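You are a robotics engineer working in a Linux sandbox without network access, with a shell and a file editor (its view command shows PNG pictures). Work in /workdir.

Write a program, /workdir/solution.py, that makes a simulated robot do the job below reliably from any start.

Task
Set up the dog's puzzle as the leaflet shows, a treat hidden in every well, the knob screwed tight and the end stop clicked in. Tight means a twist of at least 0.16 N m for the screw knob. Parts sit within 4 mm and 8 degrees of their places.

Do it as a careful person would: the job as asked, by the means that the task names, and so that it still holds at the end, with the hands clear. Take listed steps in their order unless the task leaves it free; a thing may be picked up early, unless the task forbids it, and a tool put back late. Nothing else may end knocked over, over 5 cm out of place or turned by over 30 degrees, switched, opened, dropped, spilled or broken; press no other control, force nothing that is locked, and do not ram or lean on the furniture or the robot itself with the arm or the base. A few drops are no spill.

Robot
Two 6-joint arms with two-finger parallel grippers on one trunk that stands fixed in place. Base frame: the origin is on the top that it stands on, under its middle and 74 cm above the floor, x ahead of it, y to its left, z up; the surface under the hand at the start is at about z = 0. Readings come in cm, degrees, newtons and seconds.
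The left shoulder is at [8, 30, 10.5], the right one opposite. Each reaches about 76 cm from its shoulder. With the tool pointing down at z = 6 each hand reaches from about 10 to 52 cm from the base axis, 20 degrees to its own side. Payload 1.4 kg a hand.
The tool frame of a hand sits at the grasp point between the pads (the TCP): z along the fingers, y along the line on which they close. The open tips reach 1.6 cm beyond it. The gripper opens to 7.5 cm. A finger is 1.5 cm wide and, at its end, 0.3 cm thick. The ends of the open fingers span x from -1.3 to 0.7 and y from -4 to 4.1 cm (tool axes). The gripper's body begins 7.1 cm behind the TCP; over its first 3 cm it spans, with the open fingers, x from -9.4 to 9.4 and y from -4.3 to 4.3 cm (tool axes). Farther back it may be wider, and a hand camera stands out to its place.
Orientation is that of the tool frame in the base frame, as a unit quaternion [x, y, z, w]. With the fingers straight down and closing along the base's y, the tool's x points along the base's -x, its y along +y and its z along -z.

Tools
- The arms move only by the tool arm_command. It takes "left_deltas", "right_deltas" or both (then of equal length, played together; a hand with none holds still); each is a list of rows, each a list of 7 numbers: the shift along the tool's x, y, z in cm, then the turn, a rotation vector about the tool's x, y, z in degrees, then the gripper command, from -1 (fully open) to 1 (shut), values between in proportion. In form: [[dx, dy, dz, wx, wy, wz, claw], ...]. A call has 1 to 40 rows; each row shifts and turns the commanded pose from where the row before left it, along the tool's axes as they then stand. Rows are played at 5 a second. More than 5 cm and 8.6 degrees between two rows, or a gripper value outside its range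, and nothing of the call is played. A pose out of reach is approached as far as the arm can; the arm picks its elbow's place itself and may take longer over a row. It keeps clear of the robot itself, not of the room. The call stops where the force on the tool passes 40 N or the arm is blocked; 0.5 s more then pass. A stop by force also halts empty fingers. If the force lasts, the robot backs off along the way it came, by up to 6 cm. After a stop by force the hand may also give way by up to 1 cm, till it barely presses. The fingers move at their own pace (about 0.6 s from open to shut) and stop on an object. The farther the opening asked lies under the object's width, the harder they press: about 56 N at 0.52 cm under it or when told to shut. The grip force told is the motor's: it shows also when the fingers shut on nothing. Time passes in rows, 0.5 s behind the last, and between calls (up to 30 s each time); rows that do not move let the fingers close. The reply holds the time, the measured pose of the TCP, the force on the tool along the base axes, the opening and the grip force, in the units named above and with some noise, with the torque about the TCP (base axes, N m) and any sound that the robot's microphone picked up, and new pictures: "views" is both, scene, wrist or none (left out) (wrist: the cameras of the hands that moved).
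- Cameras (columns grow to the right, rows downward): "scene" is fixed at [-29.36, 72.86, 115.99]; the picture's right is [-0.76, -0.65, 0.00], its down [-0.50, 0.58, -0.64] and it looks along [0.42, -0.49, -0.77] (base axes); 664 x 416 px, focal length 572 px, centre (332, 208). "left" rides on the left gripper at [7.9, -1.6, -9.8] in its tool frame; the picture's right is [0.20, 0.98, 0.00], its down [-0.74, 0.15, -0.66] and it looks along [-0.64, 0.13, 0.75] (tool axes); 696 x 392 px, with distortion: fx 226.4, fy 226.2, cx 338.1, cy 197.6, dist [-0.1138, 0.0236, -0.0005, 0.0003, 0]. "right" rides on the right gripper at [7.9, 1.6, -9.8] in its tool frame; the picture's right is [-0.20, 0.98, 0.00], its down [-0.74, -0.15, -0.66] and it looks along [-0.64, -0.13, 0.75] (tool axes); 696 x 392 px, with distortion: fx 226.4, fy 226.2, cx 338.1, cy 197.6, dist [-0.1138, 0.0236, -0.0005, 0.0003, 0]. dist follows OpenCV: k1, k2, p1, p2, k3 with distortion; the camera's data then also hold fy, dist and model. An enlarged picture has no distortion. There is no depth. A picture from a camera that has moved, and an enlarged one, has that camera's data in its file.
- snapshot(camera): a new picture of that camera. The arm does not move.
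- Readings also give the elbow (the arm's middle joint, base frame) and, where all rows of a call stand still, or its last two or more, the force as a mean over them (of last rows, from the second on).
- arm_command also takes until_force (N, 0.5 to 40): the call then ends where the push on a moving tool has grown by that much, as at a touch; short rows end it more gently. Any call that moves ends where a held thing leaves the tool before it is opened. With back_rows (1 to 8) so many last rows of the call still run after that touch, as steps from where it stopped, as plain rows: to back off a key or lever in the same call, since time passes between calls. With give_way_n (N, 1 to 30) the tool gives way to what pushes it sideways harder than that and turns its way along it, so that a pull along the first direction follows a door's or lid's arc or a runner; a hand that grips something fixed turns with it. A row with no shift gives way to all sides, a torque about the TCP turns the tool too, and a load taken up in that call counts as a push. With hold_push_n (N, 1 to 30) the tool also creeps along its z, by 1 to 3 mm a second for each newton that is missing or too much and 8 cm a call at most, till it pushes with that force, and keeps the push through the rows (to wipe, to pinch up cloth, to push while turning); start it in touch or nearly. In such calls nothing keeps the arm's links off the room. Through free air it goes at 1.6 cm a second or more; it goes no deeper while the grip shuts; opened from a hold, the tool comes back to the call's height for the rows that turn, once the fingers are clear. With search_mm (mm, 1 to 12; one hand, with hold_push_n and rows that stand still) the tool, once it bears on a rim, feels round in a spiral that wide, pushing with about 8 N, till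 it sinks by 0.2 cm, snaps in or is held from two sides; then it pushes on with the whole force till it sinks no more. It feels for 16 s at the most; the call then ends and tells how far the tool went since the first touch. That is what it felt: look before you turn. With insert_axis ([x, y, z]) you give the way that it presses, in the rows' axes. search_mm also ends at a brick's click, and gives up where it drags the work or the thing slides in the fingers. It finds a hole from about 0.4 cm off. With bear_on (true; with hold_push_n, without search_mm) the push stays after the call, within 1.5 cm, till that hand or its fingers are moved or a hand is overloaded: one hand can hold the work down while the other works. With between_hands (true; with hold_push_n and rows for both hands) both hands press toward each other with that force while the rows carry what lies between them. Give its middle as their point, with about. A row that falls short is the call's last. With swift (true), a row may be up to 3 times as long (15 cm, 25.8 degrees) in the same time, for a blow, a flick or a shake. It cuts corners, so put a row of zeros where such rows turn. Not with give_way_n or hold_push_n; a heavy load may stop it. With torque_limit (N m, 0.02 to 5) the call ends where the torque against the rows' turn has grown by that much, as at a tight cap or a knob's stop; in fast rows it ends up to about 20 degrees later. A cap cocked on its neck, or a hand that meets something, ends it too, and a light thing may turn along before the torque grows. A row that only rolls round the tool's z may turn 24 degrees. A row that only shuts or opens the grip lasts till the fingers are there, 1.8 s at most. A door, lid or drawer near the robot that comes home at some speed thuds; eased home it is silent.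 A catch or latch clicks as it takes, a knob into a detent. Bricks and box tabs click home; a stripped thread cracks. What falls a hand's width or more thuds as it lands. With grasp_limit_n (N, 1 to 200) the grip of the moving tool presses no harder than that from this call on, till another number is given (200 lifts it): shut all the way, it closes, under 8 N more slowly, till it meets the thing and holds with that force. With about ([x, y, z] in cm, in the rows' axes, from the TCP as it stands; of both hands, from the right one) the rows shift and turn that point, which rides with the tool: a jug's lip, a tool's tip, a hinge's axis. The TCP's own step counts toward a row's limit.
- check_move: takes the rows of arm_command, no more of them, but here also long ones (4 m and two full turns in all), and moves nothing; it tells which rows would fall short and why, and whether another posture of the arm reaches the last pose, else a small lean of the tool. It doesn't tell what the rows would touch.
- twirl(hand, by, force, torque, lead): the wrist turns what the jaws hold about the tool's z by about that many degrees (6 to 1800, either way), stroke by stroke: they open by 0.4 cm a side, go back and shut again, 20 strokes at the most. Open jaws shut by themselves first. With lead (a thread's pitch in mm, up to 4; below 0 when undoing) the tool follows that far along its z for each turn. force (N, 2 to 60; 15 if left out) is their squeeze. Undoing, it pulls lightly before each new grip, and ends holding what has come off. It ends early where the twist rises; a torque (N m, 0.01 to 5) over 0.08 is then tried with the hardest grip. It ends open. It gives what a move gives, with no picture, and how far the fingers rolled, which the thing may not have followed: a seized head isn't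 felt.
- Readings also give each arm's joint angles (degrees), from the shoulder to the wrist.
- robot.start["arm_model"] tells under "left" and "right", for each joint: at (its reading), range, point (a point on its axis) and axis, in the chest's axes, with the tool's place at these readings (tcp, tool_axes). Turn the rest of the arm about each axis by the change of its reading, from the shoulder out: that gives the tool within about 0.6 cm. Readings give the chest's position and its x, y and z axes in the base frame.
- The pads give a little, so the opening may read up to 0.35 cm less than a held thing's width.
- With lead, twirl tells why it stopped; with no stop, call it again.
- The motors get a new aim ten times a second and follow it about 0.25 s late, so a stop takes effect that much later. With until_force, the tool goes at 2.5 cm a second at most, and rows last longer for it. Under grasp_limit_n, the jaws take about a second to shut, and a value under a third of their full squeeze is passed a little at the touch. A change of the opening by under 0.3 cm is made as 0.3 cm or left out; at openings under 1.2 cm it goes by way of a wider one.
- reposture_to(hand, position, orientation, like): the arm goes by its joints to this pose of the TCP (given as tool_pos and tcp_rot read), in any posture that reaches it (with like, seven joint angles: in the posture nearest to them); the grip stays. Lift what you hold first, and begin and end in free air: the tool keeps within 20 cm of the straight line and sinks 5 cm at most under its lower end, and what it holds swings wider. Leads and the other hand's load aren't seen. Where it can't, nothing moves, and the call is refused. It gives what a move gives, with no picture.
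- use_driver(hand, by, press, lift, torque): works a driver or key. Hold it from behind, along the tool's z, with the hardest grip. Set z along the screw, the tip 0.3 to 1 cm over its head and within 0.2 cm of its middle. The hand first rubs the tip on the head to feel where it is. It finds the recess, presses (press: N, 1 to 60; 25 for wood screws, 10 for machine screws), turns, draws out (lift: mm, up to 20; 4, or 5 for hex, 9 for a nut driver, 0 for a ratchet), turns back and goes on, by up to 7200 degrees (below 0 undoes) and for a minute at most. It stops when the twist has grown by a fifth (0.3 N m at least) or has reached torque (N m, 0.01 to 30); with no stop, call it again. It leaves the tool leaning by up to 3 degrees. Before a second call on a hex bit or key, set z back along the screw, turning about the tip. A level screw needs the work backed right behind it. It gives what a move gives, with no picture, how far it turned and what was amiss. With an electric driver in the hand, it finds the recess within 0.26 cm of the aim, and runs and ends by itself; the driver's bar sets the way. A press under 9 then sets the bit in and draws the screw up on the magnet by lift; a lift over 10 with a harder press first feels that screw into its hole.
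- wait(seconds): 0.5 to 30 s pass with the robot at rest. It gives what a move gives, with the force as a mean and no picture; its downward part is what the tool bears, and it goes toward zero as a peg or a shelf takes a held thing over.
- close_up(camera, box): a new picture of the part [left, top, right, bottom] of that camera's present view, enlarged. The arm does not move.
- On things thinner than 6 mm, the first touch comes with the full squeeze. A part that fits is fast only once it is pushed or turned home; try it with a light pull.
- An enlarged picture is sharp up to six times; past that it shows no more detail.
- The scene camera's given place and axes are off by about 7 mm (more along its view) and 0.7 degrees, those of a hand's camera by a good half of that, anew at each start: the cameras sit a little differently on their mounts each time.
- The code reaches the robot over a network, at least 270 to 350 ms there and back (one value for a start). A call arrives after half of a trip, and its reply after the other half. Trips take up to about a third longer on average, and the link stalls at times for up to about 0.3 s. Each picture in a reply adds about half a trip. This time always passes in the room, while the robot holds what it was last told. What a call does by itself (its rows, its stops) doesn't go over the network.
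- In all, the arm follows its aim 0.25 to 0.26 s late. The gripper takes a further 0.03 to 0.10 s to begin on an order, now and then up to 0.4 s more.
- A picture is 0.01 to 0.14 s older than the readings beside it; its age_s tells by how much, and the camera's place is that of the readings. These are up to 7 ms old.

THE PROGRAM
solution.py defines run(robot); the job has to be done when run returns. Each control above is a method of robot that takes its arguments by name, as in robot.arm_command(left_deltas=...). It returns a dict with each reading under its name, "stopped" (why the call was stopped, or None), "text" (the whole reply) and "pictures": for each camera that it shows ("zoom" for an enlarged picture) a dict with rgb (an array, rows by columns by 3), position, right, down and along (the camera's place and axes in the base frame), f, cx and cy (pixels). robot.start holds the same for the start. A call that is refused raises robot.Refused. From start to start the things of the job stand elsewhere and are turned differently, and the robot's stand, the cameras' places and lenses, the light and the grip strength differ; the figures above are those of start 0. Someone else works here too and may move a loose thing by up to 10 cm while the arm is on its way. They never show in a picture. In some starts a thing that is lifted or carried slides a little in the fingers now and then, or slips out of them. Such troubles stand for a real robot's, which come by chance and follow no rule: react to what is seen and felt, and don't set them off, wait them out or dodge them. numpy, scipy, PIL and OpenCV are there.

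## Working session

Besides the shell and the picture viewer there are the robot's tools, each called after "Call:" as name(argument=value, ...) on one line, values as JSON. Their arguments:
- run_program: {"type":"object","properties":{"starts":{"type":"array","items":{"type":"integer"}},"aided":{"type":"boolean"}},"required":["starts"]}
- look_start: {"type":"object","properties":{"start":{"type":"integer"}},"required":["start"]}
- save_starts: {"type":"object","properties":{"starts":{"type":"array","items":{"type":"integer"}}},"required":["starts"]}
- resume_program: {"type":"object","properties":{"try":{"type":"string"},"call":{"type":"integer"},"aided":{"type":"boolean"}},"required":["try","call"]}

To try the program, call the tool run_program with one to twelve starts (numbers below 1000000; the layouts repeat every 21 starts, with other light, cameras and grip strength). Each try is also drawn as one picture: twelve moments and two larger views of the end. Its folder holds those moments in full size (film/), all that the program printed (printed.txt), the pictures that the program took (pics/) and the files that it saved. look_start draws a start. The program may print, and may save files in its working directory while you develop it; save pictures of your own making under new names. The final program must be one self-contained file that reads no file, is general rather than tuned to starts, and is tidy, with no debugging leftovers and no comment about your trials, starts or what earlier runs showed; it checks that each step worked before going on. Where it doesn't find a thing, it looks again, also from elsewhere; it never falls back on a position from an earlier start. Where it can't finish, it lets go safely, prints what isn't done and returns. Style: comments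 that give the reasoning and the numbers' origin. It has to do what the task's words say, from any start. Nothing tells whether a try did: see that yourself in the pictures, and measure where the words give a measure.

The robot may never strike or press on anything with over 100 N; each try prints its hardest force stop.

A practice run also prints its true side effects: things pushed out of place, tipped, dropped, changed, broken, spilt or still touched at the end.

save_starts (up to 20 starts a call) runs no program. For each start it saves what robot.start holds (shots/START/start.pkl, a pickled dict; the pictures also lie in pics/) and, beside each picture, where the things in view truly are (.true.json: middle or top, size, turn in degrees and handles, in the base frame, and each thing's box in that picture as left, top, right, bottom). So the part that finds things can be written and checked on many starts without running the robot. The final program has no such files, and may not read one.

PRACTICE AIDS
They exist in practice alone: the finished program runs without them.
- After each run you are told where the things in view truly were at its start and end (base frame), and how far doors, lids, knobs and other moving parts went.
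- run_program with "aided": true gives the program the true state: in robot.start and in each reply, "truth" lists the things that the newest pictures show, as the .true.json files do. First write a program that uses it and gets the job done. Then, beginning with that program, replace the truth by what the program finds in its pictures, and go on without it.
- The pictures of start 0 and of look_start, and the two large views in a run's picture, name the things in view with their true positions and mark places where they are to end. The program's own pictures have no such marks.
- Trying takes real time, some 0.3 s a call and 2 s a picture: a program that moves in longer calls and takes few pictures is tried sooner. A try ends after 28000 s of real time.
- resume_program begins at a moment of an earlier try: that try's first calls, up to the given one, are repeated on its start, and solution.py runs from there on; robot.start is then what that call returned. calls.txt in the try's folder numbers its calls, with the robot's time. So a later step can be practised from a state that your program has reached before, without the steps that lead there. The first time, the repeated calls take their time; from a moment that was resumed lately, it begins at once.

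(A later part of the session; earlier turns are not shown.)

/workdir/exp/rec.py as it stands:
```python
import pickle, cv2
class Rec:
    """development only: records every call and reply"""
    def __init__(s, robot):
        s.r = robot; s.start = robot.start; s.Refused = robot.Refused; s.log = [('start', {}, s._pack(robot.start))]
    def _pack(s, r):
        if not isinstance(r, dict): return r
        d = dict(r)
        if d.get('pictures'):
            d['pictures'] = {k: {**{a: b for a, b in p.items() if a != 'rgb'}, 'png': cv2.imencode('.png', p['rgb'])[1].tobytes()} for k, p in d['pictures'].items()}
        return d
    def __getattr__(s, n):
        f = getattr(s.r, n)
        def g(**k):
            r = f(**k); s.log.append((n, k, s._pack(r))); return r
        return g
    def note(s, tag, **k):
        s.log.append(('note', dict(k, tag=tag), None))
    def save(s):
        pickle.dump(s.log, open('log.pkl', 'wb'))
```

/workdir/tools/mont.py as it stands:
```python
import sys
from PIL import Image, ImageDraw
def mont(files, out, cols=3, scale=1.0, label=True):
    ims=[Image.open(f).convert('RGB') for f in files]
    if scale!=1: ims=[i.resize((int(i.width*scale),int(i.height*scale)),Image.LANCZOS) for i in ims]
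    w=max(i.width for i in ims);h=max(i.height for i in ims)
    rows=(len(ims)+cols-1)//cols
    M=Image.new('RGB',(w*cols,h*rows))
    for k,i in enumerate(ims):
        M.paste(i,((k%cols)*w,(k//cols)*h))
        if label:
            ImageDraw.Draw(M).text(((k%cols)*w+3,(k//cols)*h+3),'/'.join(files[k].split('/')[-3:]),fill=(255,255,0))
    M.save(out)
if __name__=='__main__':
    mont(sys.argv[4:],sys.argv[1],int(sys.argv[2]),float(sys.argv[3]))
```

```bash
cd /workdir; cat > exp/kin0.py <<'EOF'
import numpy as np
from scipy.spatial.transform import Rotation as Rot
def rx(a): c,s=np.cos(np.radians(a)),np.sin(np.radians(a)); return np.array([[1,0,0],[0,c,-s],[0,s,c]])
def ry(a): c,s=np.cos(np.radians(a)),np.sin(np.radians(a)); return np.array([[c,0,s],[0,1,0],[-s,0,c]])
def rz(a): c,s=np.cos(np.radians(a)),np.sin(np.radians(a)); return np.array([[c,-s,0],[s,c,0],[0,0,1]])
def pose(R,p):
    T=np.eye(4);T[:3,:3]=R;T[:3,3]=p;return T
def inv(T): return pose(T[:3,:3].T,-T[:3,:3].T@T[:3,3])
class Kin:
    def __init__(s,start,name):
        m=start['arm_model'][name]; s.name=name
        s.sg=-1 if name=='left' else 1
        P=np.array(m['point'])+start['chest position']; q=s.canon(m['at'])
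        s.base=np.array([P[0,0],P[0,1],P[1,2]])
        L=(P-s.base)@rz(q[0])
        s.r0=L[1,0]; s.l1=np.linalg.norm(L[3]-L[1]); d=L[4]-L[3]; s.l2=np.linalg.norm(d)
        s.bend=np.degrees(np.arctan2(d[0],d[2]))-q[1]-q[2]
        s.l3=(L[5]-L[4])@ry(q[1:4].sum())[:,2]
        s.tip=np.zeros(3); T=s.fk(q)
        s.tip=T[:3,:3].T@(np.array(m['tcp'])+start['chest position']-T[:3,3])
        lim=np.array([s.canon(np.array(m['range'])[:,i]) for i in (0,1)]); s.lo=lim.min(0); s.hi=lim.max(0)
    def canon(s,j): return np.array([s.sg*j[0],j[1],j[3],j[4],s.sg*(j[5]-90),s.sg*j[6]])
    def chain(s,q):
        R=rz(q[0]); sh=s.base+R@[s.r0,0,0]; el=sh+R@ry(q[1])[:,2]*s.l1
        wr=el+R@ry(q[1]+q[2]+s.bend)[:,2]*s.l2; R5=R@ry(q[1]+q[2]+q[3]); w=wr+R5[:,2]*s.l3
        Rt=R5@rx(q[4])@rz(q[5]); return sh,el,wr,w,pose(Rt,w+Rt@s.tip)
    def fk(s,q): return s.chain(q)[-1]
    def ik(s,T):
        w=T[:3,3]-T[:3,:3]@s.tip-s.base; az=np.degrees(np.arctan2(w[1],w[0]))
        M=rz(az).T@T[:3,:3]; p=np.degrees(np.arctan2(M[0,2],M[2,2]))%360
        a=np.degrees(np.arcsin(-M[1,2])); b=np.degrees(np.arctan2(M[1,0],M[1,1]))
        v=rz(az).T@w-ry(p)[:,2]*s.l3-[s.r0,0,0]; d=np.hypot(v[0],v[2])
        c=(d*d-s.l1**2-s.l2**2)/(2*s.l1*s.l2)
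        if abs(c)>1: return None
        e=np.arccos(c); q2=np.degrees(np.arctan2(v[0],v[2])-np.arctan2(s.l2*np.sin(e),s.l1+s.l2*c))
        q4=np.degrees(e)-s.bend; q=np.array([az,q2,q4,p-q2-q4,a,b])
        return q if (q>=s.lo).all() and (q<=s.hi).all() else None
def read_pose(r,name): return pose(Rot.from_quat(r[name+'_tcp_rot']).as_matrix(),r[name+'_tool_pos'])
def down(p,yaw,tilt=0,az=None):
    az=yaw if az is None else az
    return pose(rz(az)@ry(-tilt)@rz(yaw-az)@ry(180),p)
class Simple:
    def __init__(s,R,name):
        s.R=R;s.name=name;s.k=Kin(R.start,name);s.cmd=read_pose(R.start,name);s.claw=-1
    def rows(s,Ts):
        out=[]
        for T in Ts:
            D=inv(s.cmd)@T; out.append([*map(float,D[:3,3]),*map(float,np.degrees(Rot.from_matrix(D[:3,:3]).as_rotvec())),s.claw]); s.cmd=T
        return out
    def go(s,T,step=3,line=False,**kw):
        q0=s.k.ik(s.cmd);q1=s.k.ik(T)
        if q1 is None: print('unreachable',T[:3,3]); return None
        D=inv(s.cmd)@T
        n=int(max(np.abs(q1-q0).max()/4,np.linalg.norm(D[:3,3])/step,1))+1
        if line:
            w=Rot.from_matrix(D[:3,:3]).as_rotvec()
            Ts=[s.cmd@pose(Rot.from_rotvec(w*t).as_matrix(),D[:3,3]*t) for t in np.linspace(0,1,n+1)[1:]]
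        else: Ts=[s.k.fk(q0+(q1-q0)*t) for t in np.linspace(0,1,n+1)[1:]]
        rows=s.rows(Ts)+[[0]*6+[s.claw]]*2
        for i in range(0,len(rows),40):
            r=s.R.arm_command(**{s.name+'_deltas':rows[i:i+40]},**kw)
            if r['stopped']: print('STOP',r['stopped'])
        return r
    def grip(s,c,**kw):
        s.claw=c; return s.R.arm_command(**{s.name+'_deltas':[[0]*6+[c]]*3},**kw)
EOF
cat > exp/e2.py <<'EOF'
def run(robot):
    R=Rec(robot)
    rng=np.random.default_rng(1)
    b=np.array([t for t in robot.start['truth'] if 'board' in t['name']][0]['centre'])
    for name in ('left','right'):
        A=Simple(R,name); home=A.cmd.copy(); k=A.k
        R.snapshot(camera=name)
        A.go(pose(home[:3,:3],home[:3,3]+[-5,0,3]))
        n=0
        for it in range(3000):
            if n>=22: break
            p=np.array([b[0]+rng.uniform(-8,12),b[1]+rng.uniform(-18,18),rng.uniform(12,22)])
            az=np.degrees(np.arctan2(*(p-k.base)[1::-1]))
            T=down(p,az+rng.uniform(-100,100)*(n%2),rng.uniform(-25,20)*(n%3>0),az)
            q=k.ik(T)
            if q is None or (q<k.lo+4).any() or (q>k.hi-4).any() or np.linalg.norm((p-k.base)[:2])<24 or p[1]*k.sg>8: continue
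            r=A.go(T)
            print(name,q.round(1),(k.canon(r[name+'_joint angles'])-q).round(1),(np.array(r[name+'_tool_pos'])-p).round(2),r[name+'_contact_force'])
            R.snapshot(camera=name); n+=1
        A.go(pose(home[:3,:3],home[:3,3]+[-5,0,3]))
        A.go(down(k.base+[20,-k.sg*20,4],-k.sg*45))
        R.snapshot(camera='scene')
    p=robot.start['pictures']['scene']
    def px(P):
        d = np.array(P)-p['position']; z = d@p['along']
        return p['cx']+p['f']*(d@p['right'])/z, p['cy']+p['f']*(d@p['down'])/z
    for dy in (-10,0,10):
        u,v=px(b+[0,dy,0]); R.close_up(camera='scene',box=[int(u-55),int(v-35),int(u+55),int(v+35)])
    R.save()
EOF
cat exp/rec.py exp/kin0.py exp/e2.py > solution.py
python3 - <<'EOF'
import pickle,sys
sys.path.insert(0,'/workdir/exp')
from kin0 import *
for s in (0,5,13):
  st=pickle.load(open(f'/workdir/shots/{s}/start.pkl','rb'))
  for n in ('left','right'):
    k=Kin(st,n); q=k.canon(st[n+'_joint angles']); T=read_pose(st,n)
    print(k.base,round(k.r0,2),round(k.l1,2),round(k.l2,2),round(k.bend,2),round(k.l3,2),k.tip.round(2),k.lo,k.hi,(k.ik(T)-q).round(2))
    p=st['pictures'][n]; C=pose(np.array([p['right'],p['down'],p['along']]).T,p['position']); print((inv(T)@C).round(3)[:3].tolist(),p['f'],p['fy'],p['cx'],p['cy'],p['dist'],p['rgb'].shape)
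EOF
```

```text
[ 6.   30.01 10.49] 2.0 26.41 25.22 -13.75 7.4 [ 4.4   0.   16.63] [-173.  -88.    2.  -88.  -88. -118.] [148. 118. 175.  88.  88. 118.] [-0.   -0.04 -0.01  0.02 -0.02 -0.12]
[[0.203, -0.739, -0.642, 7.851], [0.979, 0.153, 0.133, -1.662], [-0.0, -0.656, 0.755, -9.716]] 226.4 226.2 338.1 197.6 [-0.1138  0.0236 -0.0005  0.0003  0.    ] (392, 696, 3)
[  6.   -29.99  10.49] 2.0 26.4 25.23 -13.77 7.4 [ 4.4   0.   16.63] [-148.  -88.    2.  -88.  -88. -118.] [173. 118. 175.  88.  88. 118.] [-0.01  0.1  -0.17  0.07 -0.06  0.02]
[[-0.202, -0.739, -0.643, 7.823], [0.979, -0.152, -0.133, 1.678], [0.001, -0.657, 0.754, -9.755]] 226.4 226.2 338.1 197.6 [-0.1138  0.0236 -0.0005  0.0003  0.    ] (392, 696, 3)
[ 5.99 30.   10.51] 2.0 26.4 25.22 -13.76 7.4 [ 4.400e+00 -1.000e-02  1.663e+01] [-173.  -88.    2.  -88.  -88. -118.] [148. 118. 175.  88.  88. 118.] [-0.01  0.07 -0.01  0.04 -0.03 -0.02]
[[0.202, -0.739, -0.642, 7.81], [0.979, 0.153, 0.132, -1.623], [0.0, -0.656, 0.755, -9.719]] 226.4 226.2 338.1 197.6 [-0.1138  0.0236 -0.0005  0.0003  0.    ] (392, 696, 3)
[  5.99 -30.    10.51] 2.0 26.4 25.22 -13.76 7.4 [ 4.41  0.   16.63] [-148.  -88.    2.  -88.  -88. -118.] [173. 118. 175.  88.  88. 118.] [ 0.02  0.06 -0.05  0.05 -0.06 -0.05]
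[[-0.205, -0.739, -0.642, 7.917], [0.979, -0.154, -0.135, 1.683], [0.001, -0.656, 0.754, -9.772]] 226.4 226.2 338.1 197.6 [-0.1138  0.0236 -0.0005  0.0003  0.    ] (392, 696, 3)
[ 5.99 30.01 10.51] 2.0 26.41 25.23 -13.74 7.4 [ 4.41 -0.   16.62] [-173.  -88.    2.  -88.  -88. -118.] [148. 118. 175.  88.  88. 118.] [-0.03  0.    0.01 -0.07  0.07 -0.04]
[[0.204, -0.739, -0.642, 7.858], [0.979, 0.155, 0.133, -1.583], [0.001, -0.656, 0.755, -9.682]] 226.4 226.2 338.1 197.6 [-0.1138  0.0236 -0.0005  0.0003  0.    ] (392, 696, 3)
[  5.99 -29.99  10.51] 2.0 26.4 25.23 -13.76 7.4 [ 4.41  0.   16.63] [-148.  -88.    2.  -88.  -88. -118.] [173. 118. 175.  88.  88. 118.] [-0.01 -0.02  0.01 -0.04 -0.01  0.  ]
[[-0.201, -0.74, -0.642, 7.942], [0.98, -0.151, -0.133, 1.605], [0.002, -0.656, 0.755, -9.783]] 226.4 226.2 338.1 197.6 [-0.1138  0.0236 -0.0005  0.0003  0.    ] (392, 696, 3)
```

Call:
run_program(starts=[0,11,13], aided=true)

```text
start 0: the program ran to its end; ended at 215 s after 101 calls; force stops 0; side effects: none; picture: runs/005_start0/film.png
truly, at the start (base frame, cm): dog puzzle board middle [29.1, 3.5, 3.9], turned -89.0 degrees; bone shaped treat middle [30.9, -21.6, 1.1], turned -15.0 degrees; bone shaped treat middle [29.8, -26.4, 1.1], turned -9.0 degrees; bone shaped treat middle [28.7, -31.1, 1.1], turned -17.0 degrees; bone shaped treat middle [27.6, -35.9, 1.1], turned -21.0 degrees; bone shaped treat middle [36.2, -22.8, 1.1], turned -5.0 degrees; bone shaped treat middle [35.1, -27.6, 1.1], turned -12.0 degrees; bone shaped treat middle [33.9, -32.4, 1.1], turned -11.0 degrees; bone shaped treat middle [32.8, -37.1, 1.1], turned -12.0 degrees; red stopper middle [4.3, -10.3, 2.0], turned 16.0 degrees; green stopper middle [42.9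, -47.4, 2.0], turned -100.0 degrees; yellow stopper middle [45.5, -32.0, 2.0], turned -9.0 degrees; blue slide middle [54.2, 30.8, 1.6], turned 80.0 degrees; orange slide middle [46.7, 46.1, 1.6], turned 177.0 degrees; spacer ring middle [46.4, -4.9, 2.3], turned -92.0 degrees; puzzle disc middle [22.9, 34.9, 1.4], turned 143.0 degrees
truly, at the end (base frame, cm): dog puzzle board middle [29.1, 3.5, 3.9], turned -89.0 degrees; bone shaped treat middle [30.9, -21.6, 1.1], turned -15.0 degrees; bone shaped treat middle [29.8, -26.4, 1.1], turned -9.0 degrees; bone shaped treat middle [28.7, -31.1, 1.1], turned -17.0 degrees; bone shaped treat middle [27.6, -35.9, 1.1], turned -21.0 degrees; bone shaped treat middle [36.2, -22.8, 1.1], turned -5.0 degrees; bone shaped treat middle [35.1, -27.6, 1.1], turned -12.0 degrees; bone shaped treat middle [33.9, -32.4, 1.1], turned -11.0 degrees; bone shaped treat middle [32.8, -37.1, 1.1], turned -12.0 degrees; red stopper middle [4.3, -10.3, 2.0], turned 16.0 degrees; green stopper middle [42.9, -47.4, 2.0], turned -100.0 degrees; yellow stopper middle [45.5, -32.0, 2.0], turned -9.0 degrees; blue slide middle [54.2, 30.8, 1.6], turned 80.0 degrees; orange slide middle [46.7, 46.1, 1.6], turned 177.0 degrees; spacer ring middle [46.4, -4.9, 2.3], turned -92.0 degrees; puzzle disc middle [22.9, 34.9, 1.4], turned 143.0 degrees
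4   0.    2.9] [ 0.1  0.6 -0.5  0.8  0.2 -0.1] [-0.08  0.02  0.  ] [3.4, -4.0, 1.9]
right [43.3 19.  81.7 79.3 -0.  -0. ] [-0.3 -0.6  0.3  0.1 -0.1  0.2] [-0.01 -0.24  0.21] [-1.5, -1.8, -0.6]
right [ 36.6  18.3  80.8  74.1   0.6 -44.8] [ 0.4  0.1  0.3  0.9 -0.   0.6] [-0.58 -0.04 -0.15] [-2.4, -1.1, -2.2]
right [61.2 27.2 68.9 80.8 -0.  -0. ] [-0.3 -0.8  0.6 -0.3  0.3 -0.6] [ 0.22 -0.29  0.19] [-2.1, -3.9, -2.0]
right [ 60.   18.   80.4  81.5  -0.  -84.7] [ 0.4  0.6 -0.1 -0.3  0.3  0.8] [-0.08  0.26 -0.27] [1.2, 4.4, 1.2]
right [43.3 30.3 48.8 83.1 -0.  -0. ] [ 0.4 -0.6  0.6 -0.1  0.1 -0.2] [-0.37  0.06  0.17] [-3.0, -3.3, -2.4]
right [ 44.1  19.5  78.3  64.2   1.6 -44.5] [ 0.   0.9 -0.3  0.3 -0.3  0.6] [-0.08  0.04 -0.54] [3.2, 2.2, 2.1]
right [40.8 20.  80.6 79.4 -0.  -0. ] [ 0.2  0.2 -0.2 -0.3  0.5 -0.5] [ 0.22  0.1  -0.06] [1.1, 1.9, 0.9]
right [28.  26.8 71.4 81.   0.  -2.2] [ 0.2 -0.5  0.5 -0.6  0.3  0.3] [0.   0.07 0.09] [-5.3, -1.6, -2.0]
right [46.7 -6.9 92.2 75.8 -0.  -0. ] [-0.1  0.3 -0.3  0.4  0.1 -0.1] [ 0.02 -0.12 -0.02] [2.1, 0.8, 2.1]
right [ 48.4  17.5  84.6  77.9  -0.  -47.9] [-0.3 -0.4  0.6 -0.5  0.   0.5] [ 0.06 -0.21 -0.02] [-2.3, -3.5, -1.6]
right [55.5 37.7 42.3 82.5 -0.  -0. ] [-0.2 -0.8  1.  -0.7  0.  -0.4] [ 0.17 -0.16  0.17] [-4.3, -7.7, -6.1]
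right [32.3  4.9 87.4 74.9 -1.1 32.5] [ 0.2  0.5  0.1  0.1  0.2 -0.4] [-0.06  0.   -0.23] [2.6, 2.1, 1.0]
right [55.  29.7 67.6 82.7 -0.  -0. ] [-0.1 -0.8  1.1 -0.7 -0.2  0.6] [-0.05 -0.07  0.04] [-2.6, -3.9, -1.5]
right [ 64.4  12.5  83.3  76.4   0.8 -44.2] [-0.2  0.9 -0.3  0.3 -0.1  0.5] [ 0.09 -0.02 -0.35] [1.5, 2.7, 1.3]
right [49.1 18.6 82.2 70.3 -0.  -0. ] [ 0.4 -0.7  1.   0.1  0.3 -0.5] [-0.38 -0.33  0.01] [-2.1, -2.1, -2.6]
right [ 51.5  17.9  83.4  78.7  -0.  -41.9] [-0.3  0.2  0.2 -0.8  0.1  0.5] [ 0.3   0.11 -0.2 ] [2.1, 1.2, 0.5]
right [58.8 20.1 81.1 64.9 -0.  -0. ] [-0.3 -0.6  0.7  0.3  0.  -0.5] [-0.03 -0.55  0.07] [-0.6, -2.2, -1.6]
right [ 48.9   4.2  99.3  73.2   0.2 -23.5] [ 0.2  0.4 -0.1 -0.7 -0.1  0.4] [ 0.09  0.36 -0.16] [1.1, 3.8, 1.6]
right [54.  15.1 87.3 77.7 -0.  -0. ] [-0.4 -0.7  1.  -0.9  0.  -0.7] [ 0.16 -0.25 -0.07] [-1.8, -3.5, -2.3]
right [ 48.4  16.5  70.8  83.2   0.3 -11. ] [ 0.1 -0.5  0.8 -0.6 -0.1  0.3] [-0.11 -0.01 -0.04] [-3.2, -1.5, -2.5]
right [56.2  0.4 90.8 76.8 -0.  -0. ] [-0.2  0.5 -0.2  0.4  0.2 -0.2] [ 0.09 -0.11 -0.16] [2.9, 2.6, 1.4]
right [28.9 27.  70.8 82.2  0.  33.4] [ 0.5 -0.4  0.2 -0.1  0.1 -0.3] [-0.13  0.17  0.11] [-3.5, -1.6, -2.5]

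start 11: the program ran to its end; ended at 198 s after 101 calls; force stops 0; side effects: none; picture: runs/005_start11/film.png
truly, at the start (base frame, cm): dog puzzle board middle [30.3, -4.0, 3.9], turned -90.0 degrees; bone shaped treat middle [27.0, -28.5, 1.1], turned 1.0 degrees; bone shaped treat middle [27.3, -33.4, 1.1], turned 7.0 degrees; bone shaped treat middle [27.6, -38.3, 1.1], turned -1.0 degrees; bone shaped treat middle [27.8, -43.2, 1.1], turned -4.0 degrees; bone shaped treat middle [32.4, -28.2, 1.1], turned 12.0 degrees; bone shaped treat middle [32.7, -33.1, 1.1], turned 4.0 degrees; bone shaped treat middle [33.0, -38.0, 1.1], turned 6.0 degrees; bone shaped treat middle [33.2, -42.9, 1.1], turned 5.0 degrees; red stopper middle [15.1, -13.9, 2.0], turned -90.0 degrees; green stopper middle [17.7, -30.6, 2.0], turned -43.0 degrees; yellow stopper middle [43.5, -51.2, 2.0], turned -127.0 degrees; blue slide middle [37.3, 21.7, 1.6], turned 67.0 degrees; orange slide middle [60.4, 28.3, 1.6], turned -131.0 degrees; spacer ring middle [46.3, -4.3, 2.3], turned -82.0 degrees; puzzle disc middle [30.6, 37.5, 1.4], turned -94.0 degrees
truly, at the end (base frame, cm): dog puzzle board middle [30.3, -4.0, 3.9], turned -90.0 degrees; bone shaped treat middle [27.3, -33.4, 1.1], turned 7.0 degrees; bone shaped treat middle [27.6, -38.3, 1.1], turned -1.0 degrees; bone shaped treat middle [27.8, -43.2, 1.1], turned -4.0 degrees; bone shaped treat middle [32.7, -33.1, 1.1], turned 4.0 degrees; bone shaped treat middle [33.0, -38.0, 1.1], turned 6.0 degrees; bone shaped treat middle [33.2, -42.9, 1.1], turned 5.0 degrees; red stopper middle [15.1, -13.9, 2.0], turned -90.0 degrees; green stopper middle [17.7, -30.6, 2.0], turned -43.0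 degrees; yellow stopper middle [43.5, -51.2, 2.0], turned -127.0 degrees; blue slide middle [37.3, 21.7, 1.6], turned 67.0 degrees; orange slide middle [60.4, 28.3, 1.6], turned -131.0 degrees; spacer ring middle [46.3, -4.3, 2.3], turned -82.0 degrees; puzzle disc middle [30.6, 37.5, 1.4], turned -94.0 degrees; locking peg middle [5.3, 9.1, 2.3], turned 124.0 degrees; screw knob middle [48.5, -31.5, 1.0], turned -95.0 degrees
86.6  77.1  -0.  -66.1] [-0.3 -0.8  0.3  0.1  0.1  0.3] [-0.31 -0.08  0.28] [-3.5, 1.7, -1.9]
right [ 29.8   4.2 100.7  75.2  -0.   -0. ] [-0.4  0.8 -0.3 -0.1 -0.5 -0.2] [ 0.18  0.02 -0.22] [3.4, 0.2, 0.9]
right [ 34.4  12.1  87.8  62.    1.7 -44.1] [-0.2 -0.4  0.3  0.8 -0.5  0.8] [-0.44 -0.26 -0.  ] [-2.9, -1.4, -2.3]
right [53.7 21.5 66.6 83.1 -0.  -0. ] [-0.1 -0.6  0.8 -0.8  0.3 -0.2] [ 0.14 -0.09  0.07] [-2.1, -2.3, -1.5]
right [37.7 12.6 84.1 83.3  0.   2.6] [ 0.1  0.6 -0.4 -0.2  0.3 -0.4] [ 0.23  0.13 -0.2 ] [4.1, 2.6, 0.5]
right [28.7  9.7 76.2 79.2 -0.  -0. ] [-0.1  0.3  0.5  0.2  0.1  0.1] [-0.16 -0.15 -0.41] [2.7, 2.7, 1.4]
right [52.3 23.  76.  63.9  0.  -0.7] [-0.3 -0.6 -0.3  0.7 -0.1  0.4] [-0.02 -0.21  0.52] [-2.0, -3.6, -0.7]
right [32.3  3.3 93.  83.7 -0.  -0. ] [ 0.2  0.3 -1.   0.3  0.1 -0.2] [0.22 0.15 0.25] [3.2, 2.8, 1.8]
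right [ 33.2  -4.3 108.4  59.4   1.6 -31. ] [-0.1  0.7 -0.6  0.6 -0.5  0.6] [-0.03  0.1  -0.12] [3.3, 0.7, 1.7]
right [15.2 22.8 77.3 79.1 -0.  -0. ] [ 0.3 -0.8  0.7 -0.4  0.3 -0.3] [-0.15  0.02  0.14] [-4.0, -0.1, -2.4]
right [ 36.4   9.8  94.3  75.9  -0.  -47.3] [-0.   0.7 -0.8  0.7  0.1  0.6] [ 0.04  0.03 -0.02] [3.7, 1.9, 0.6]
right [47.8 21.5 67.3 73.6 -0.  -0. ] [-0.2 -0.6  0.3  0.4 -0.2 -0.4] [-0.13 -0.38  0.2 ] [-2.7, -3.4, -2.0]
right [18.  -1.1 93.8 74.6 -1.2 32. ] [ 0.5  0.7  0.  -0.7  0.4 -0.4] [ 0.28  0.21 -0.32] [3.6, 1.1, 2.2]
right [45.1 17.4 85.  77.6 -0.  -0. ] [ 0.1 -0.8  0.5 -0.3 -0.3  0.8] [-0.19  0.04  0.22] [-3.3, -3.5, -2.1]
right [ 55.3   0.7  96.6  74.9   0.9 -43.1] [-0.2  0.9 -0.9  0.6 -0.2  0.4] [ 0.04  0.12 -0.05] [2.1, 3.8, 0.7]
right [38.2  8.9 94.5 67.8 -0.  -0. ] [ 0.4 -0.3  0.4  0.5  0.4 -0.6] [-0.36 -0.23 -0.05] [-2.5, -1.2, -2.4]
right [ 39.7   9.1  94.4  76.5  -0.  -41.2] [-0.2 -0.3  0.3 -0.7  0.1  0.7] [ 0.15  0.02 -0.04] [0.2, -0.7, 0.1]
right [41.9  7.3 84.7 83.4 -0.  -0. ] [-0.1  0.7  0.1 -0.2  0.  -0.2] [ 0.11  0.03 -0.35] [-0.4, -1.2, -2.9]
right [ 54.9   6.3  98.7  61.1   1.2 -32.6] [-0.3  0.6 -0.9  0.6 -0.4  0.4] [0.08 0.08 0.05] [1.0, 2.0, 1.9]
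right [41.5  4.6 99.7 75.7 -0.  -0. ] [ 0.8  0.6 -0.5 -0.1  0.4 -0.1] [ 0.08  0.35 -0.09] [1.7, 1.7, 1.4]
right [ 36.8   7.   82.5  81.    0.3 -10.8] [ 0.7 -0.2  0.4 -0.4  0.   1. ] [-0.22  0.31 -0.06] [-0.8, -0.6, -1.4]
right [18.3 18.9 66.8 76.6 -0.  -0. ] [ 0.4 -1.3  2.  -0.4  0.2 -0.3] [-0.59 -0.06 -0.15] [-4.1, -0.3, -2.6]
right [21.3 18.9 77.7 83.4  0.  90.5] [-0.1 -0.2 -0.4 -0.4  0.2 -0.6] [ 0.34 -0.03  0.3 ] [1.9, -0.3, 1.3]

start 13: the program ran to its end; ended at 204 s after 101 calls; force stops 0; side effects: none; picture: runs/005_start13/film.png
truly, at the start (base frame, cm): dog puzzle board middle [23.0, -1.6, 3.9], turned -84.0 degrees; bone shaped treat middle [15.4, -34.2, 1.1], turned 7.0 degrees; bone shaped treat middle [16.1, -39.0, 1.1], turned 13.0 degrees; bone shaped treat middle [16.9, -43.8, 1.1], turned 5.0 degrees; bone shaped treat middle [17.7, -48.7, 1.1], turned 1.0 degrees; bone shaped treat middle [20.7, -33.3, 1.1], turned 17.0 degrees; bone shaped treat middle [21.5, -38.2, 1.1], turned 10.0 degrees; bone shaped treat middle [22.2, -43.0, 1.1], turned 12.0 degrees; bone shaped treat middle [23.0, -47.8, 1.1], turned 10.0 degrees; red stopper middle [41.5, -20.8, 2.0], turned -9.0 degrees; yellow stopper middle [40.0, -13.5, 2.0], turned -97.0 degrees; blue slide middle [42.4, 30.0, 1.6], turned -93.0 degrees; orange slide middle [42.1, 20.1, 1.6], turned -10.0 degrees; spacer ring middle [44.3, -6.2, 2.3], turned -85.0 degrees; puzzle disc middle [23.6, 34.8, 1.4], turned 173.0 degrees; locking peg middle [54.6, 24.5, 2.3], turned -124.0 degrees
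truly, at the end (base frame, cm): dog puzzle board middle [23.0, -1.6, 3.9], turned -84.0 degrees; bone shaped treat middle [15.4, -34.2, 1.1], turned 7.0 degrees; bone shaped treat middle [16.1, -39.0, 1.1], turned 13.0 degrees; bone shaped treat middle [16.9, -43.8, 1.1], turned 5.0 degrees; bone shaped treat middle [17.7, -48.7, 1.1], turned 1.0 degrees; bone shaped treat middle [20.7, -33.3, 1.1], turned 17.0 degrees; bone shaped treat middle [21.5, -38.2, 1.1], turned 10.0 degrees; bone shaped treat middle [22.2, -43.0, 1.1], turned 12.0 degrees; bone shaped treat middle [23.0, -47.8, 1.1], turned 10.0 degrees; red stopper middle [41.5, -20.8, 2.0], turned -9.0 degrees; green stopper middle [39.5, -40.6, 2.0], turned 111.0 degrees; yellow stopper middle [40.0, -13.5, 2.0], turned -97.0 degrees; blue slide middle [42.4, 30.0, 1.6], turned -93.0 degrees; orange slide middle [42.1, 20.1, 1.6], turned -10.0 degrees; spacer ring middle [44.3, -6.2, 2.3], turned -85.0 degrees; puzzle disc middle [23.6, 34.8, 1.4], turned 173.0 degrees
 5.9  95.2  78.9  -0.  -74.3] [-0.2  0.7 -0.9 -0.  -0.2  0.4] [ 0.29 -0.27 -0.04] [3.6, -3.6, 1.2]
right [56.5 10.2 90.3 79.5 -0.  -0. ] [-0.1 -0.4  0.5  0.1 -0.3 -0.2] [-0.17 -0.23 -0.03] [-1.9, -3.0, -1.0]
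right [57.4 17.6 69.6 75.4 -2.1 71.7] [-0.1 -0.4  0.1  0.6  0.4 -0.5] [ 0.03 -0.43  0.06] [-1.6, -3.9, -2.4]
right [29.3 -2.5 88.  81.8 -0.  -0. ] [ 0.4  0.8 -0.5 -0.2 -0.2  0.5] [ 0.21  0.42 -0.11] [1.6, 2.3, 2.1]
right [36.9 28.  70.  82.   0.  58. ] [-0.3 -0.7  0.6 -0.2 -0.1 -0.2] [ 0.02 -0.25  0.13] [0.8, 1.0, 0.1]
right [44.1  9.1 78.1 75.1 -0.  -0. ] [-0.4  1.  -0.4  0.5 -0.1  0.3] [ 0.18 -0.08 -0.38] [3.3, 2.2, 2.2]
right [43.9  4.6 77.6 83.  -0.9 19.6] [-0.2  0.7 -0.  -0.3  0.4 -0.3] [ 0.36  0.03 -0.33] [1.5, 0.9, -0.5]
right [51.8 22.2 74.4 83.3 -0.  -0. ] [-0.3 -0.4  0.5 -0.2 -0.5  0.3] [-0.06 -0.11  0.02] [-0.9, -2.8, -1.4]
right [ 45.2   1.7  99.5  60.7   2.  -43.2] [ 0.3  1.  -0.7  0.4 -0.2  0.5] [-0.06  0.26 -0.23] [2.5, 2.8, 1.8]
right [66.2 17.5 72.1 81.6 -0.  -0. ] [-0.4 -0.6  0.7 -0.6  0.2 -0.5] [ 0.3  -0.17  0.07] [-2.1, -4.3, -3.5]
right [52.5  4.9 93.  82.1  0.   2.5] [ 0.4  0.7 -0.5 -0.2  0.1 -0.2] [ 0.11  0.33 -0.11] [0.7, 3.0, 2.9]
right [40.3 -0.8 87.6 78.3 -0.  -0. ] [-0.   0.7  0.5  0.5  0.1  0.3] [-0.18 -0.22 -0.58] [-0.7, 1.0, -1.7]
right [63.2 18.5 82.2 62.2  0.  -0.7] [-0.5 -0.4  0.4  0.5 -0.1  0.2] [ 0.06 -0.42  0.06] [-1.3, -2.9, -1.8]
right [24.2  9.6 94.4 76.  -0.  -0. ] [ 0.2  1.2 -0.7 -0.5  0.1 -0.3] [ 0.46  0.25 -0.27] [2.4, 0.8, 1.8]
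right [ 41.3   6.3  90.6  78.7   0.2 -13.3] [-0.   0.9  0.3 -0.4 -0.2  0.7] [ 0.04  0.14 -0.59] [0.6, -0.9, -0.9]
right [65.1 32.2 50.9 83.4 -0.  -0. ] [-0.2 -0.4  0.6 -0.4 -0.1 -0.2] [ 0.15 -0.07  0.07] [-1.7, -4.9, -3.3]
right [ 51.    0.2 104.8  75.1  -0.  -46.2] [-0.   0.5 -0.2  0.1  0.   0.1] [-0.01  0.05 -0.13] [1.8, 2.6, 1.4]
right [58.8 15.4 75.5 71.5 -0.  -0. ] [-0.4 -0.1  0.2  0.5 -0.1 -0.5] [ 0.07 -0.38 -0.06] [-1.2, -3.6, -2.4]
right [ 46.2  17.5  73.3  83.2   0.6 -51.4] [ 0.3 -0.1 -0.1 -0.  -0.3  0.4] [-0.18  0.19  0.04] [-2.4, -1.0, -1.7]
right [59.3 11.6 92.3 76.  -0.  -0. ] [-0.3  1.  -0.4  0.4  0.1 -0.4] [ 0.2  -0.06 -0.26] [1.9, 2.8, 1.8]
right [ 71.8  -3.7 100.9  75.1   1.  -42.6] [-0.3  0.9 -0.6  0.1 -0.3  0.5] [ 0.11  0.19 -0.13] [0.4, 2.2, 2.3]
right [ 51.8   1.3 102.8  67.1  -0.   -0. ] [ 0.3 -0.4 -0.4  0.2  0.2 -0.3] [0.   0.05 0.31] [-0.6, 0.3, 1.9]
right [ 55.    0.5 103.7  75.8  -0.  -40.3] [-0.   0.4 -0.2 -0.4  0.   0.4] [ 0.16  0.21 -0.09] [0.6, 2.0, 1.8]
```

```bash
cd /workdir; ls runs/005_start0/pics | grep png | tr '\n' ' '; python3 tools/mont.py tmp/a.png 3 1 $(ls runs/005_start0/pics/*left.png | sed -n '3,8p') $(ls runs/005_start0/pics/*right.png | sed -n '4,9p');  python3 tools/mont.py tmp/b.png 2 1.4 runs/005_start0/pics/*zoom.png $(ls runs/005_start0/pics/*scene.png | tail -1)
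```

```text
000_left.png 000_right.png 000_scene.png 001_left.png 004_left.png 008_left.png 011_left.png 013_left.png 016_left.png 018_left.png 021_left.png 024_left.png 027_left.png 030_left.png 033_left.png 035_left.png 038_left.png 041_left.png 044_left.png 046_left.png 049_left.png 051_left.png 054_left.png 057_left.png 060_left.png 062_left.png 066_scene.png 067_right.png 071_right.png 073_right.png 076_right.png 078_right.png 081_right.png 083_right.png 086_right.png 088_right.png 090_right.png 093_right.png 095_right.png 097_right.png 100_right.png 102_right.png 105_right.png 107_right.png 109_right.png 112_right.png 114_right.png 116_right.png 118_right.png 121_right.png 124_scene.png 125_zoom.png 126_zoom.png 127_zoom.png 
```

View /workdir/tmp/a.png

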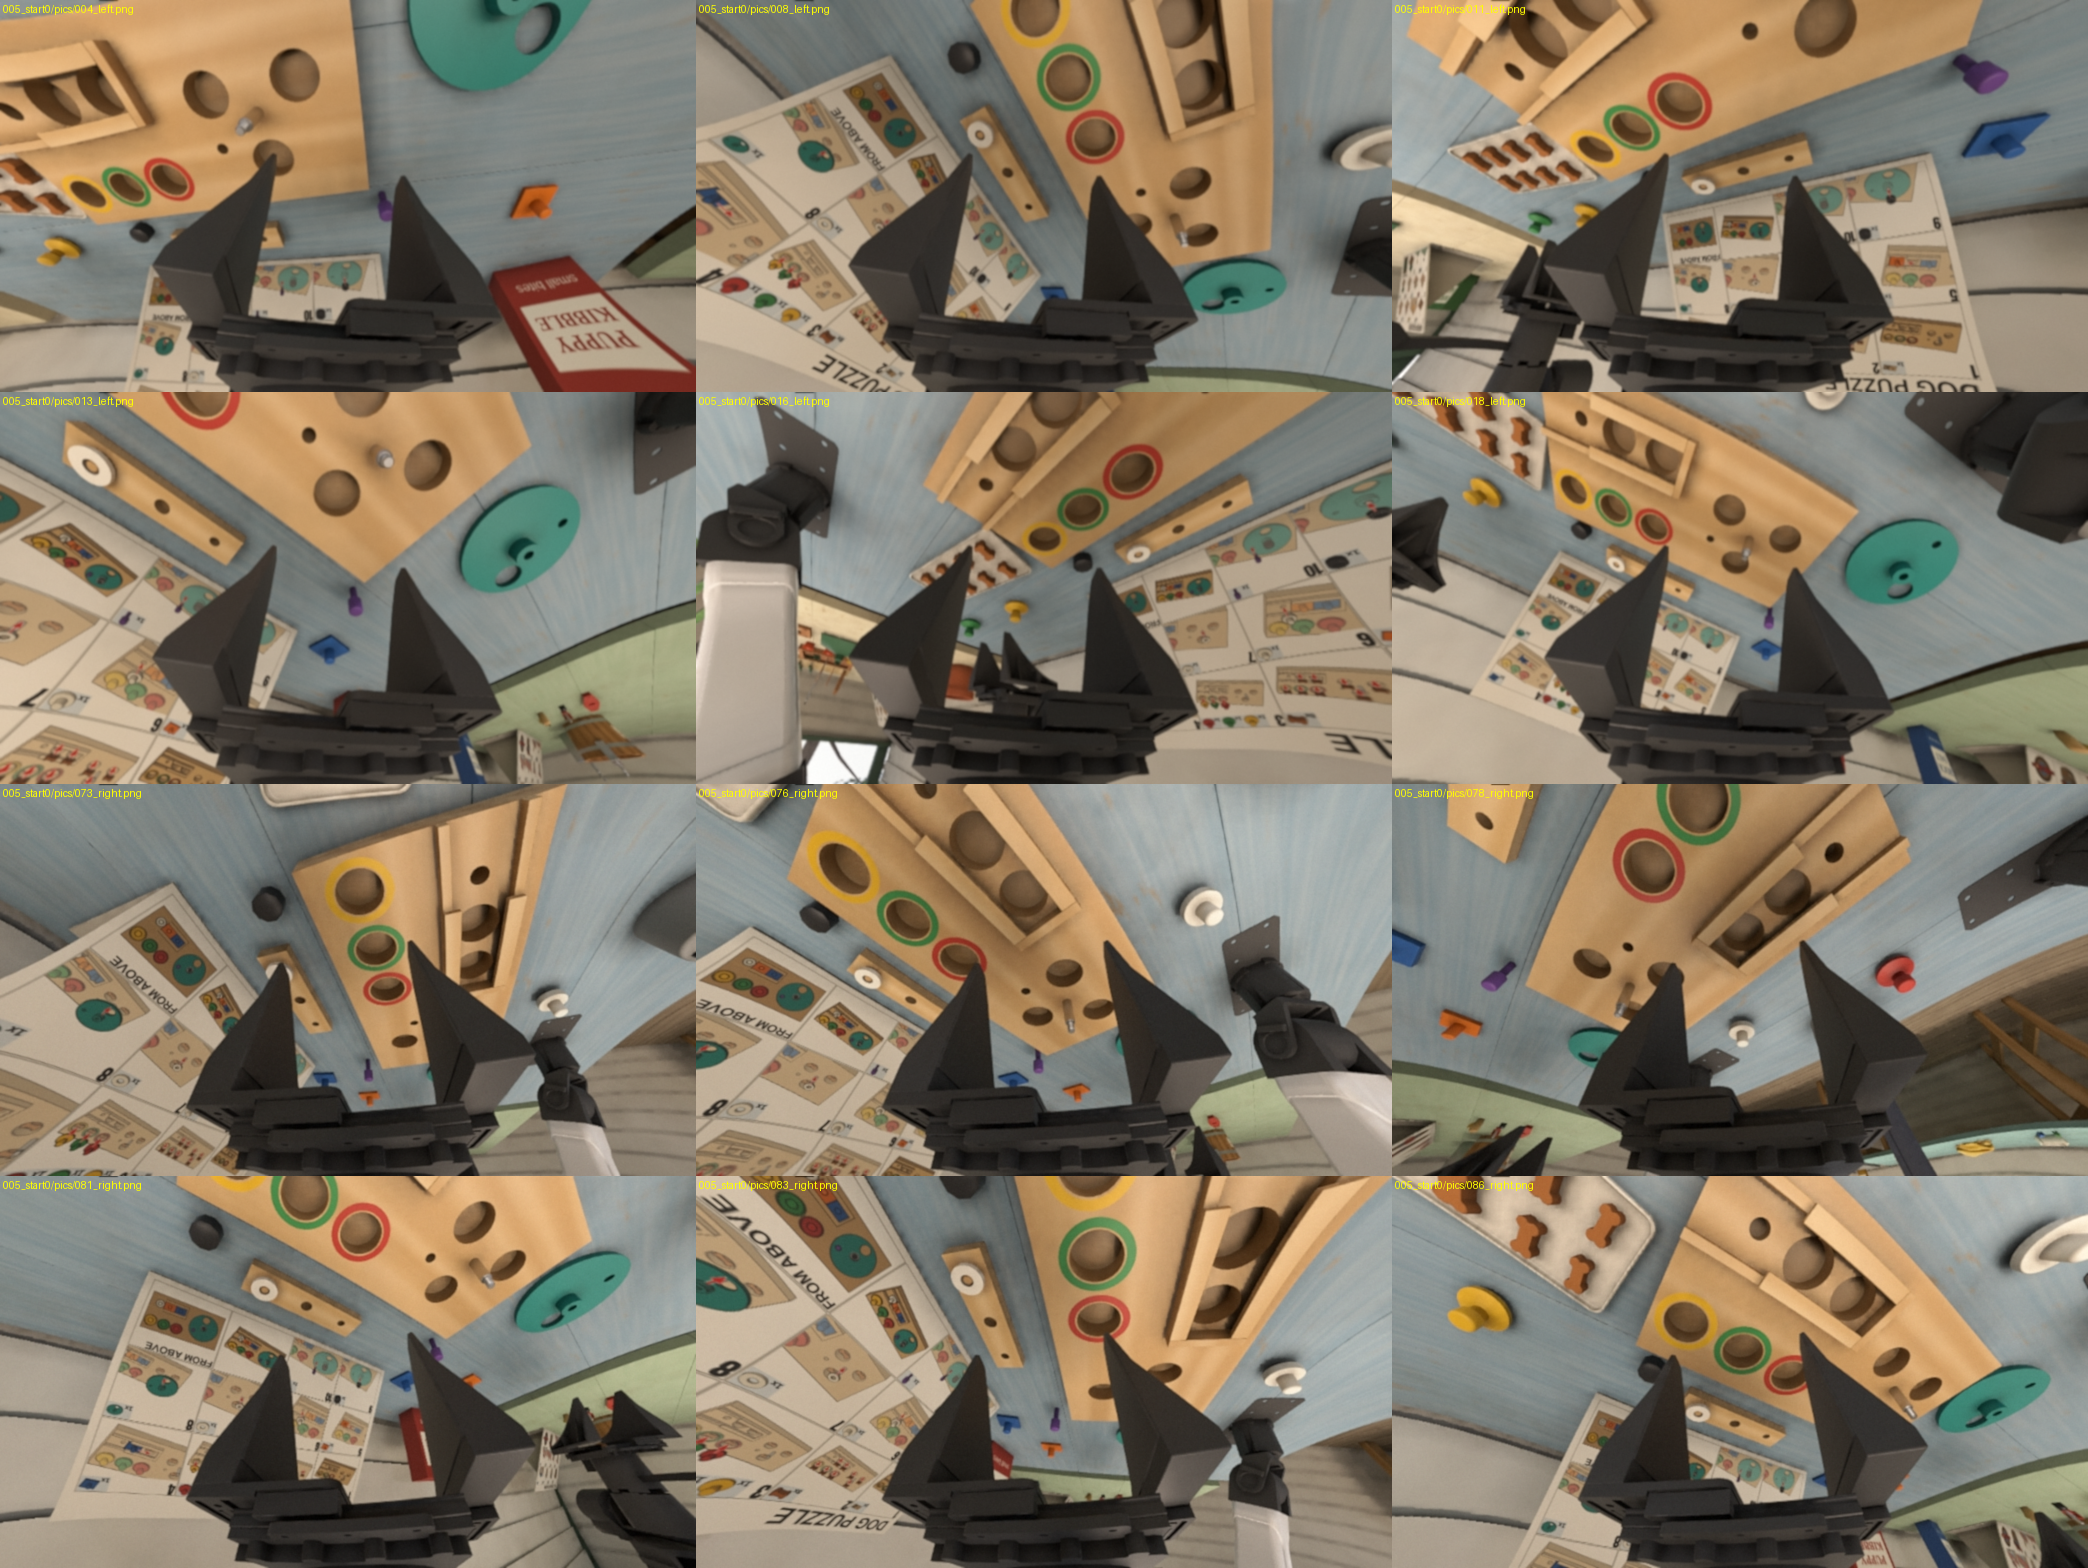

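View /workdir/tmp/b.png

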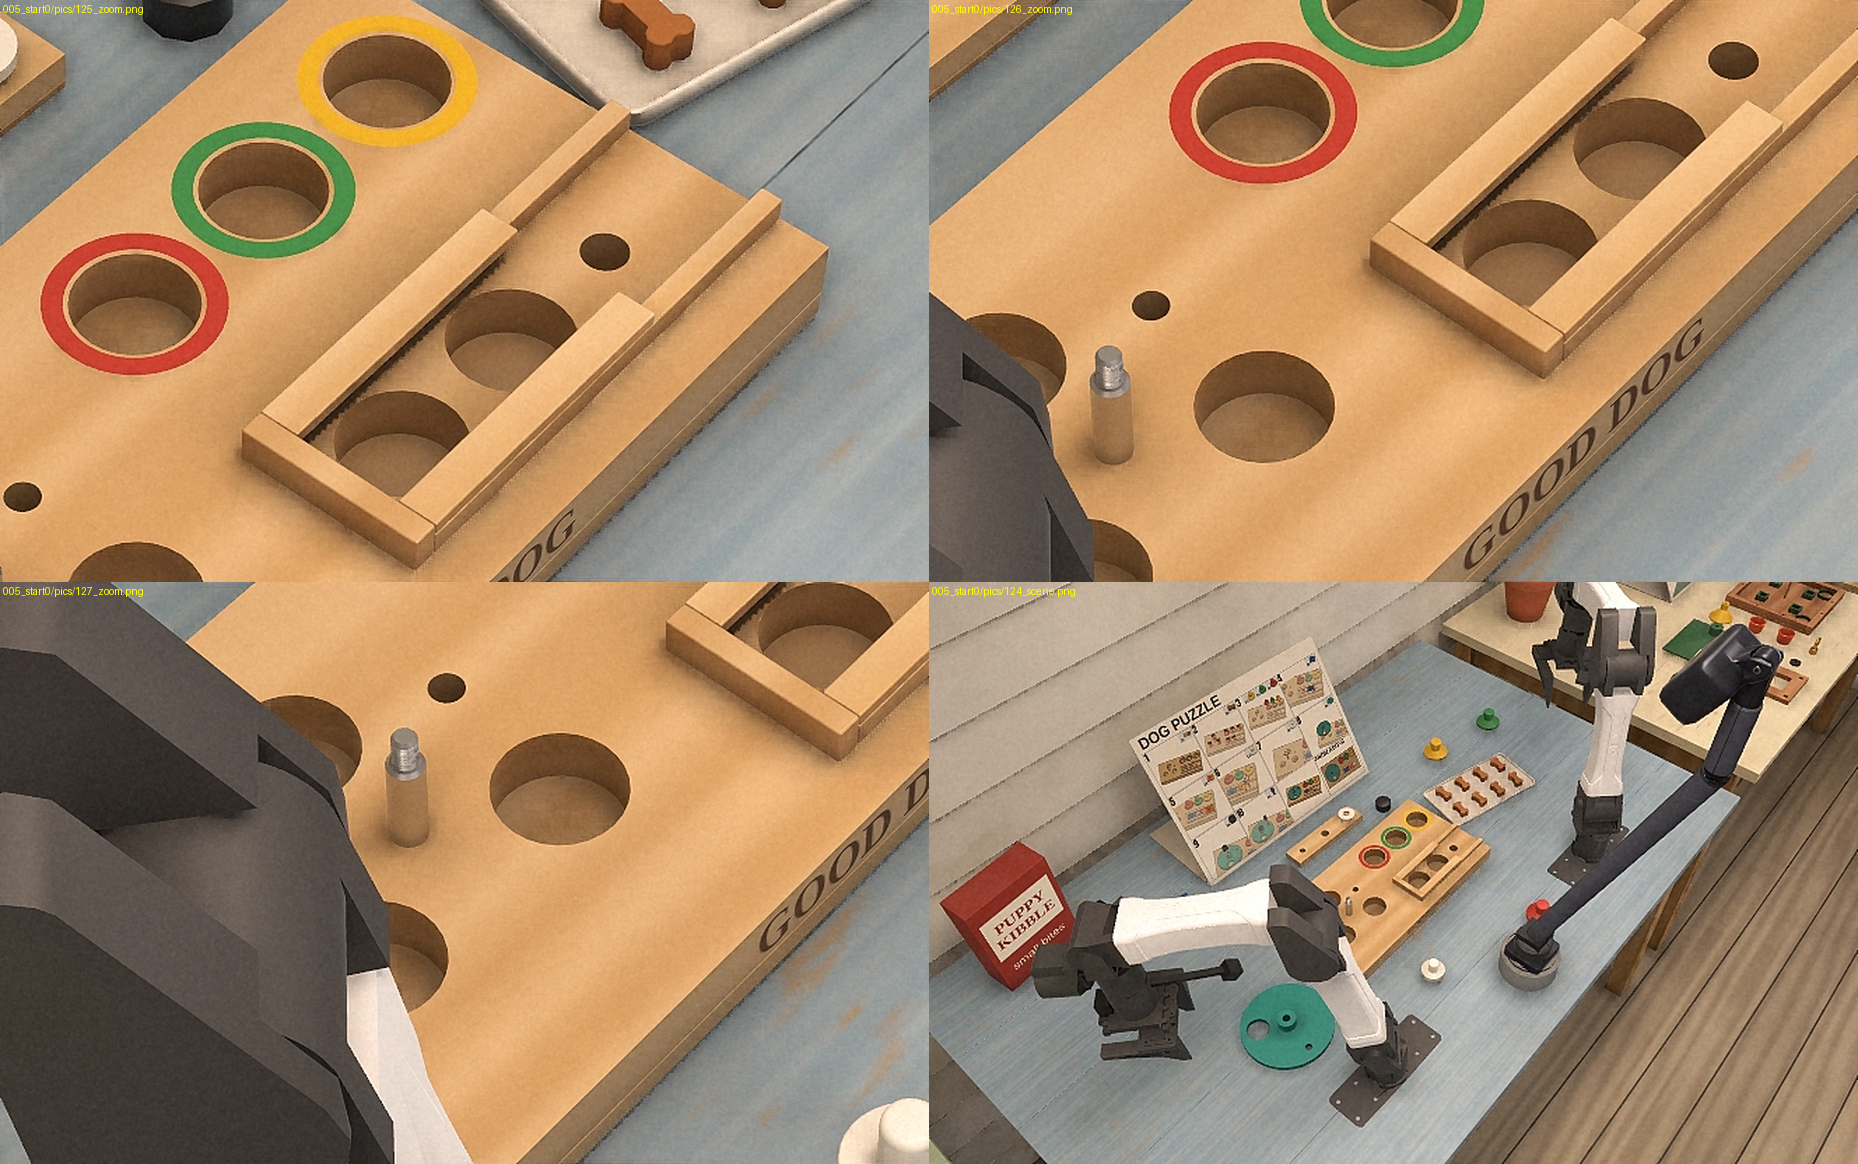

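```bash
cd /workdir; cat > tools/logio.py <<'EOF'
import pickle,cv2,numpy as np
def unpack(p):
    p=dict(p)
    if 'png' in p: p['rgb']=cv2.imdecode(np.frombuffer(p.pop('png'),np.uint8),1)
    return p
def load(run):
    return pickle.load(open(f'/workdir/runs/{run}/log.pkl','rb'))
def pics(L,cam):
    return [(i,r,unpack(r['pictures'][cam])) for i,(n,k,r) in enumerate(L) if r and r.get('pictures') and cam in r['pictures']]
def proj(p,P):
    d=np.asarray(P,float)-p['position']; z=d@p['along']; x=d@p['right']/z; y=d@p['down']/z
    if 'dist' in p:
        k1,k2,p1,p2,k3=p['dist']; r=x*x+y*y; g=1+k1*r+k2*r*r+k3*r**3
        x,y=x*g+2*p1*x*y+p2*(r+2*x*x), y*g+p1*(r+2*y*y)+2*p2*x*y
    return np.stack([p['cx']+p['f']*x,p['cy']+p.get('fy',p['f'])*y],-1)
EOF
cat > tmp/rect.py <<'EOF'
import sys; sys.path[:0]=['/workdir/tools','/workdir/exp']
from logio import *; from kin0 import *
out=[]
for run in ('005_start13','005_start11'):
    L=load(run); b=[t for t in L[0][2]['truth'] if 'board' in t['name']][0]
    B=pose(rz(b['yaw']),[*b['centre'][:2],0]); S=40
    u,v=np.meshgrid(np.arange(-21,21,1/S),np.arange(11,-11,-1/S))
    P=np.stack([u,v,u*0+3.0],-1)@B[:3,:3].T+B[:3,3]
    im=np.zeros(u.shape+(3,),np.uint8)
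    for i,r,p in pics(L,'zoom'):
        uv=proj(p,P).astype(np.float32); w=cv2.remap(p['rgb'],uv[...,0],uv[...,1],1); m=w.sum(-1)>0; im[m]=w[m]
    for x in range(-20,21,2): cv2.line(im,((x+21)*S,0),((x+21)*S,2000),(0,0,255),1); cv2.putText(im,str(x),((x+21)*S+2,12),0,.45,(255,255,0))
    for y in range(-10,11,2): cv2.line(im,(0,(11-y)*S),(2000,(11-y)*S),(0,0,255),1); cv2.putText(im,str(y),(2,(11-y)*S-2),0,.45,(255,255,0))
    out.append(im)
cv2.imwrite('/workdir/tmp/a.png',out[0][...,::-1])
EOF
python3 tmp/rect.py
```

```text
(no output)
```

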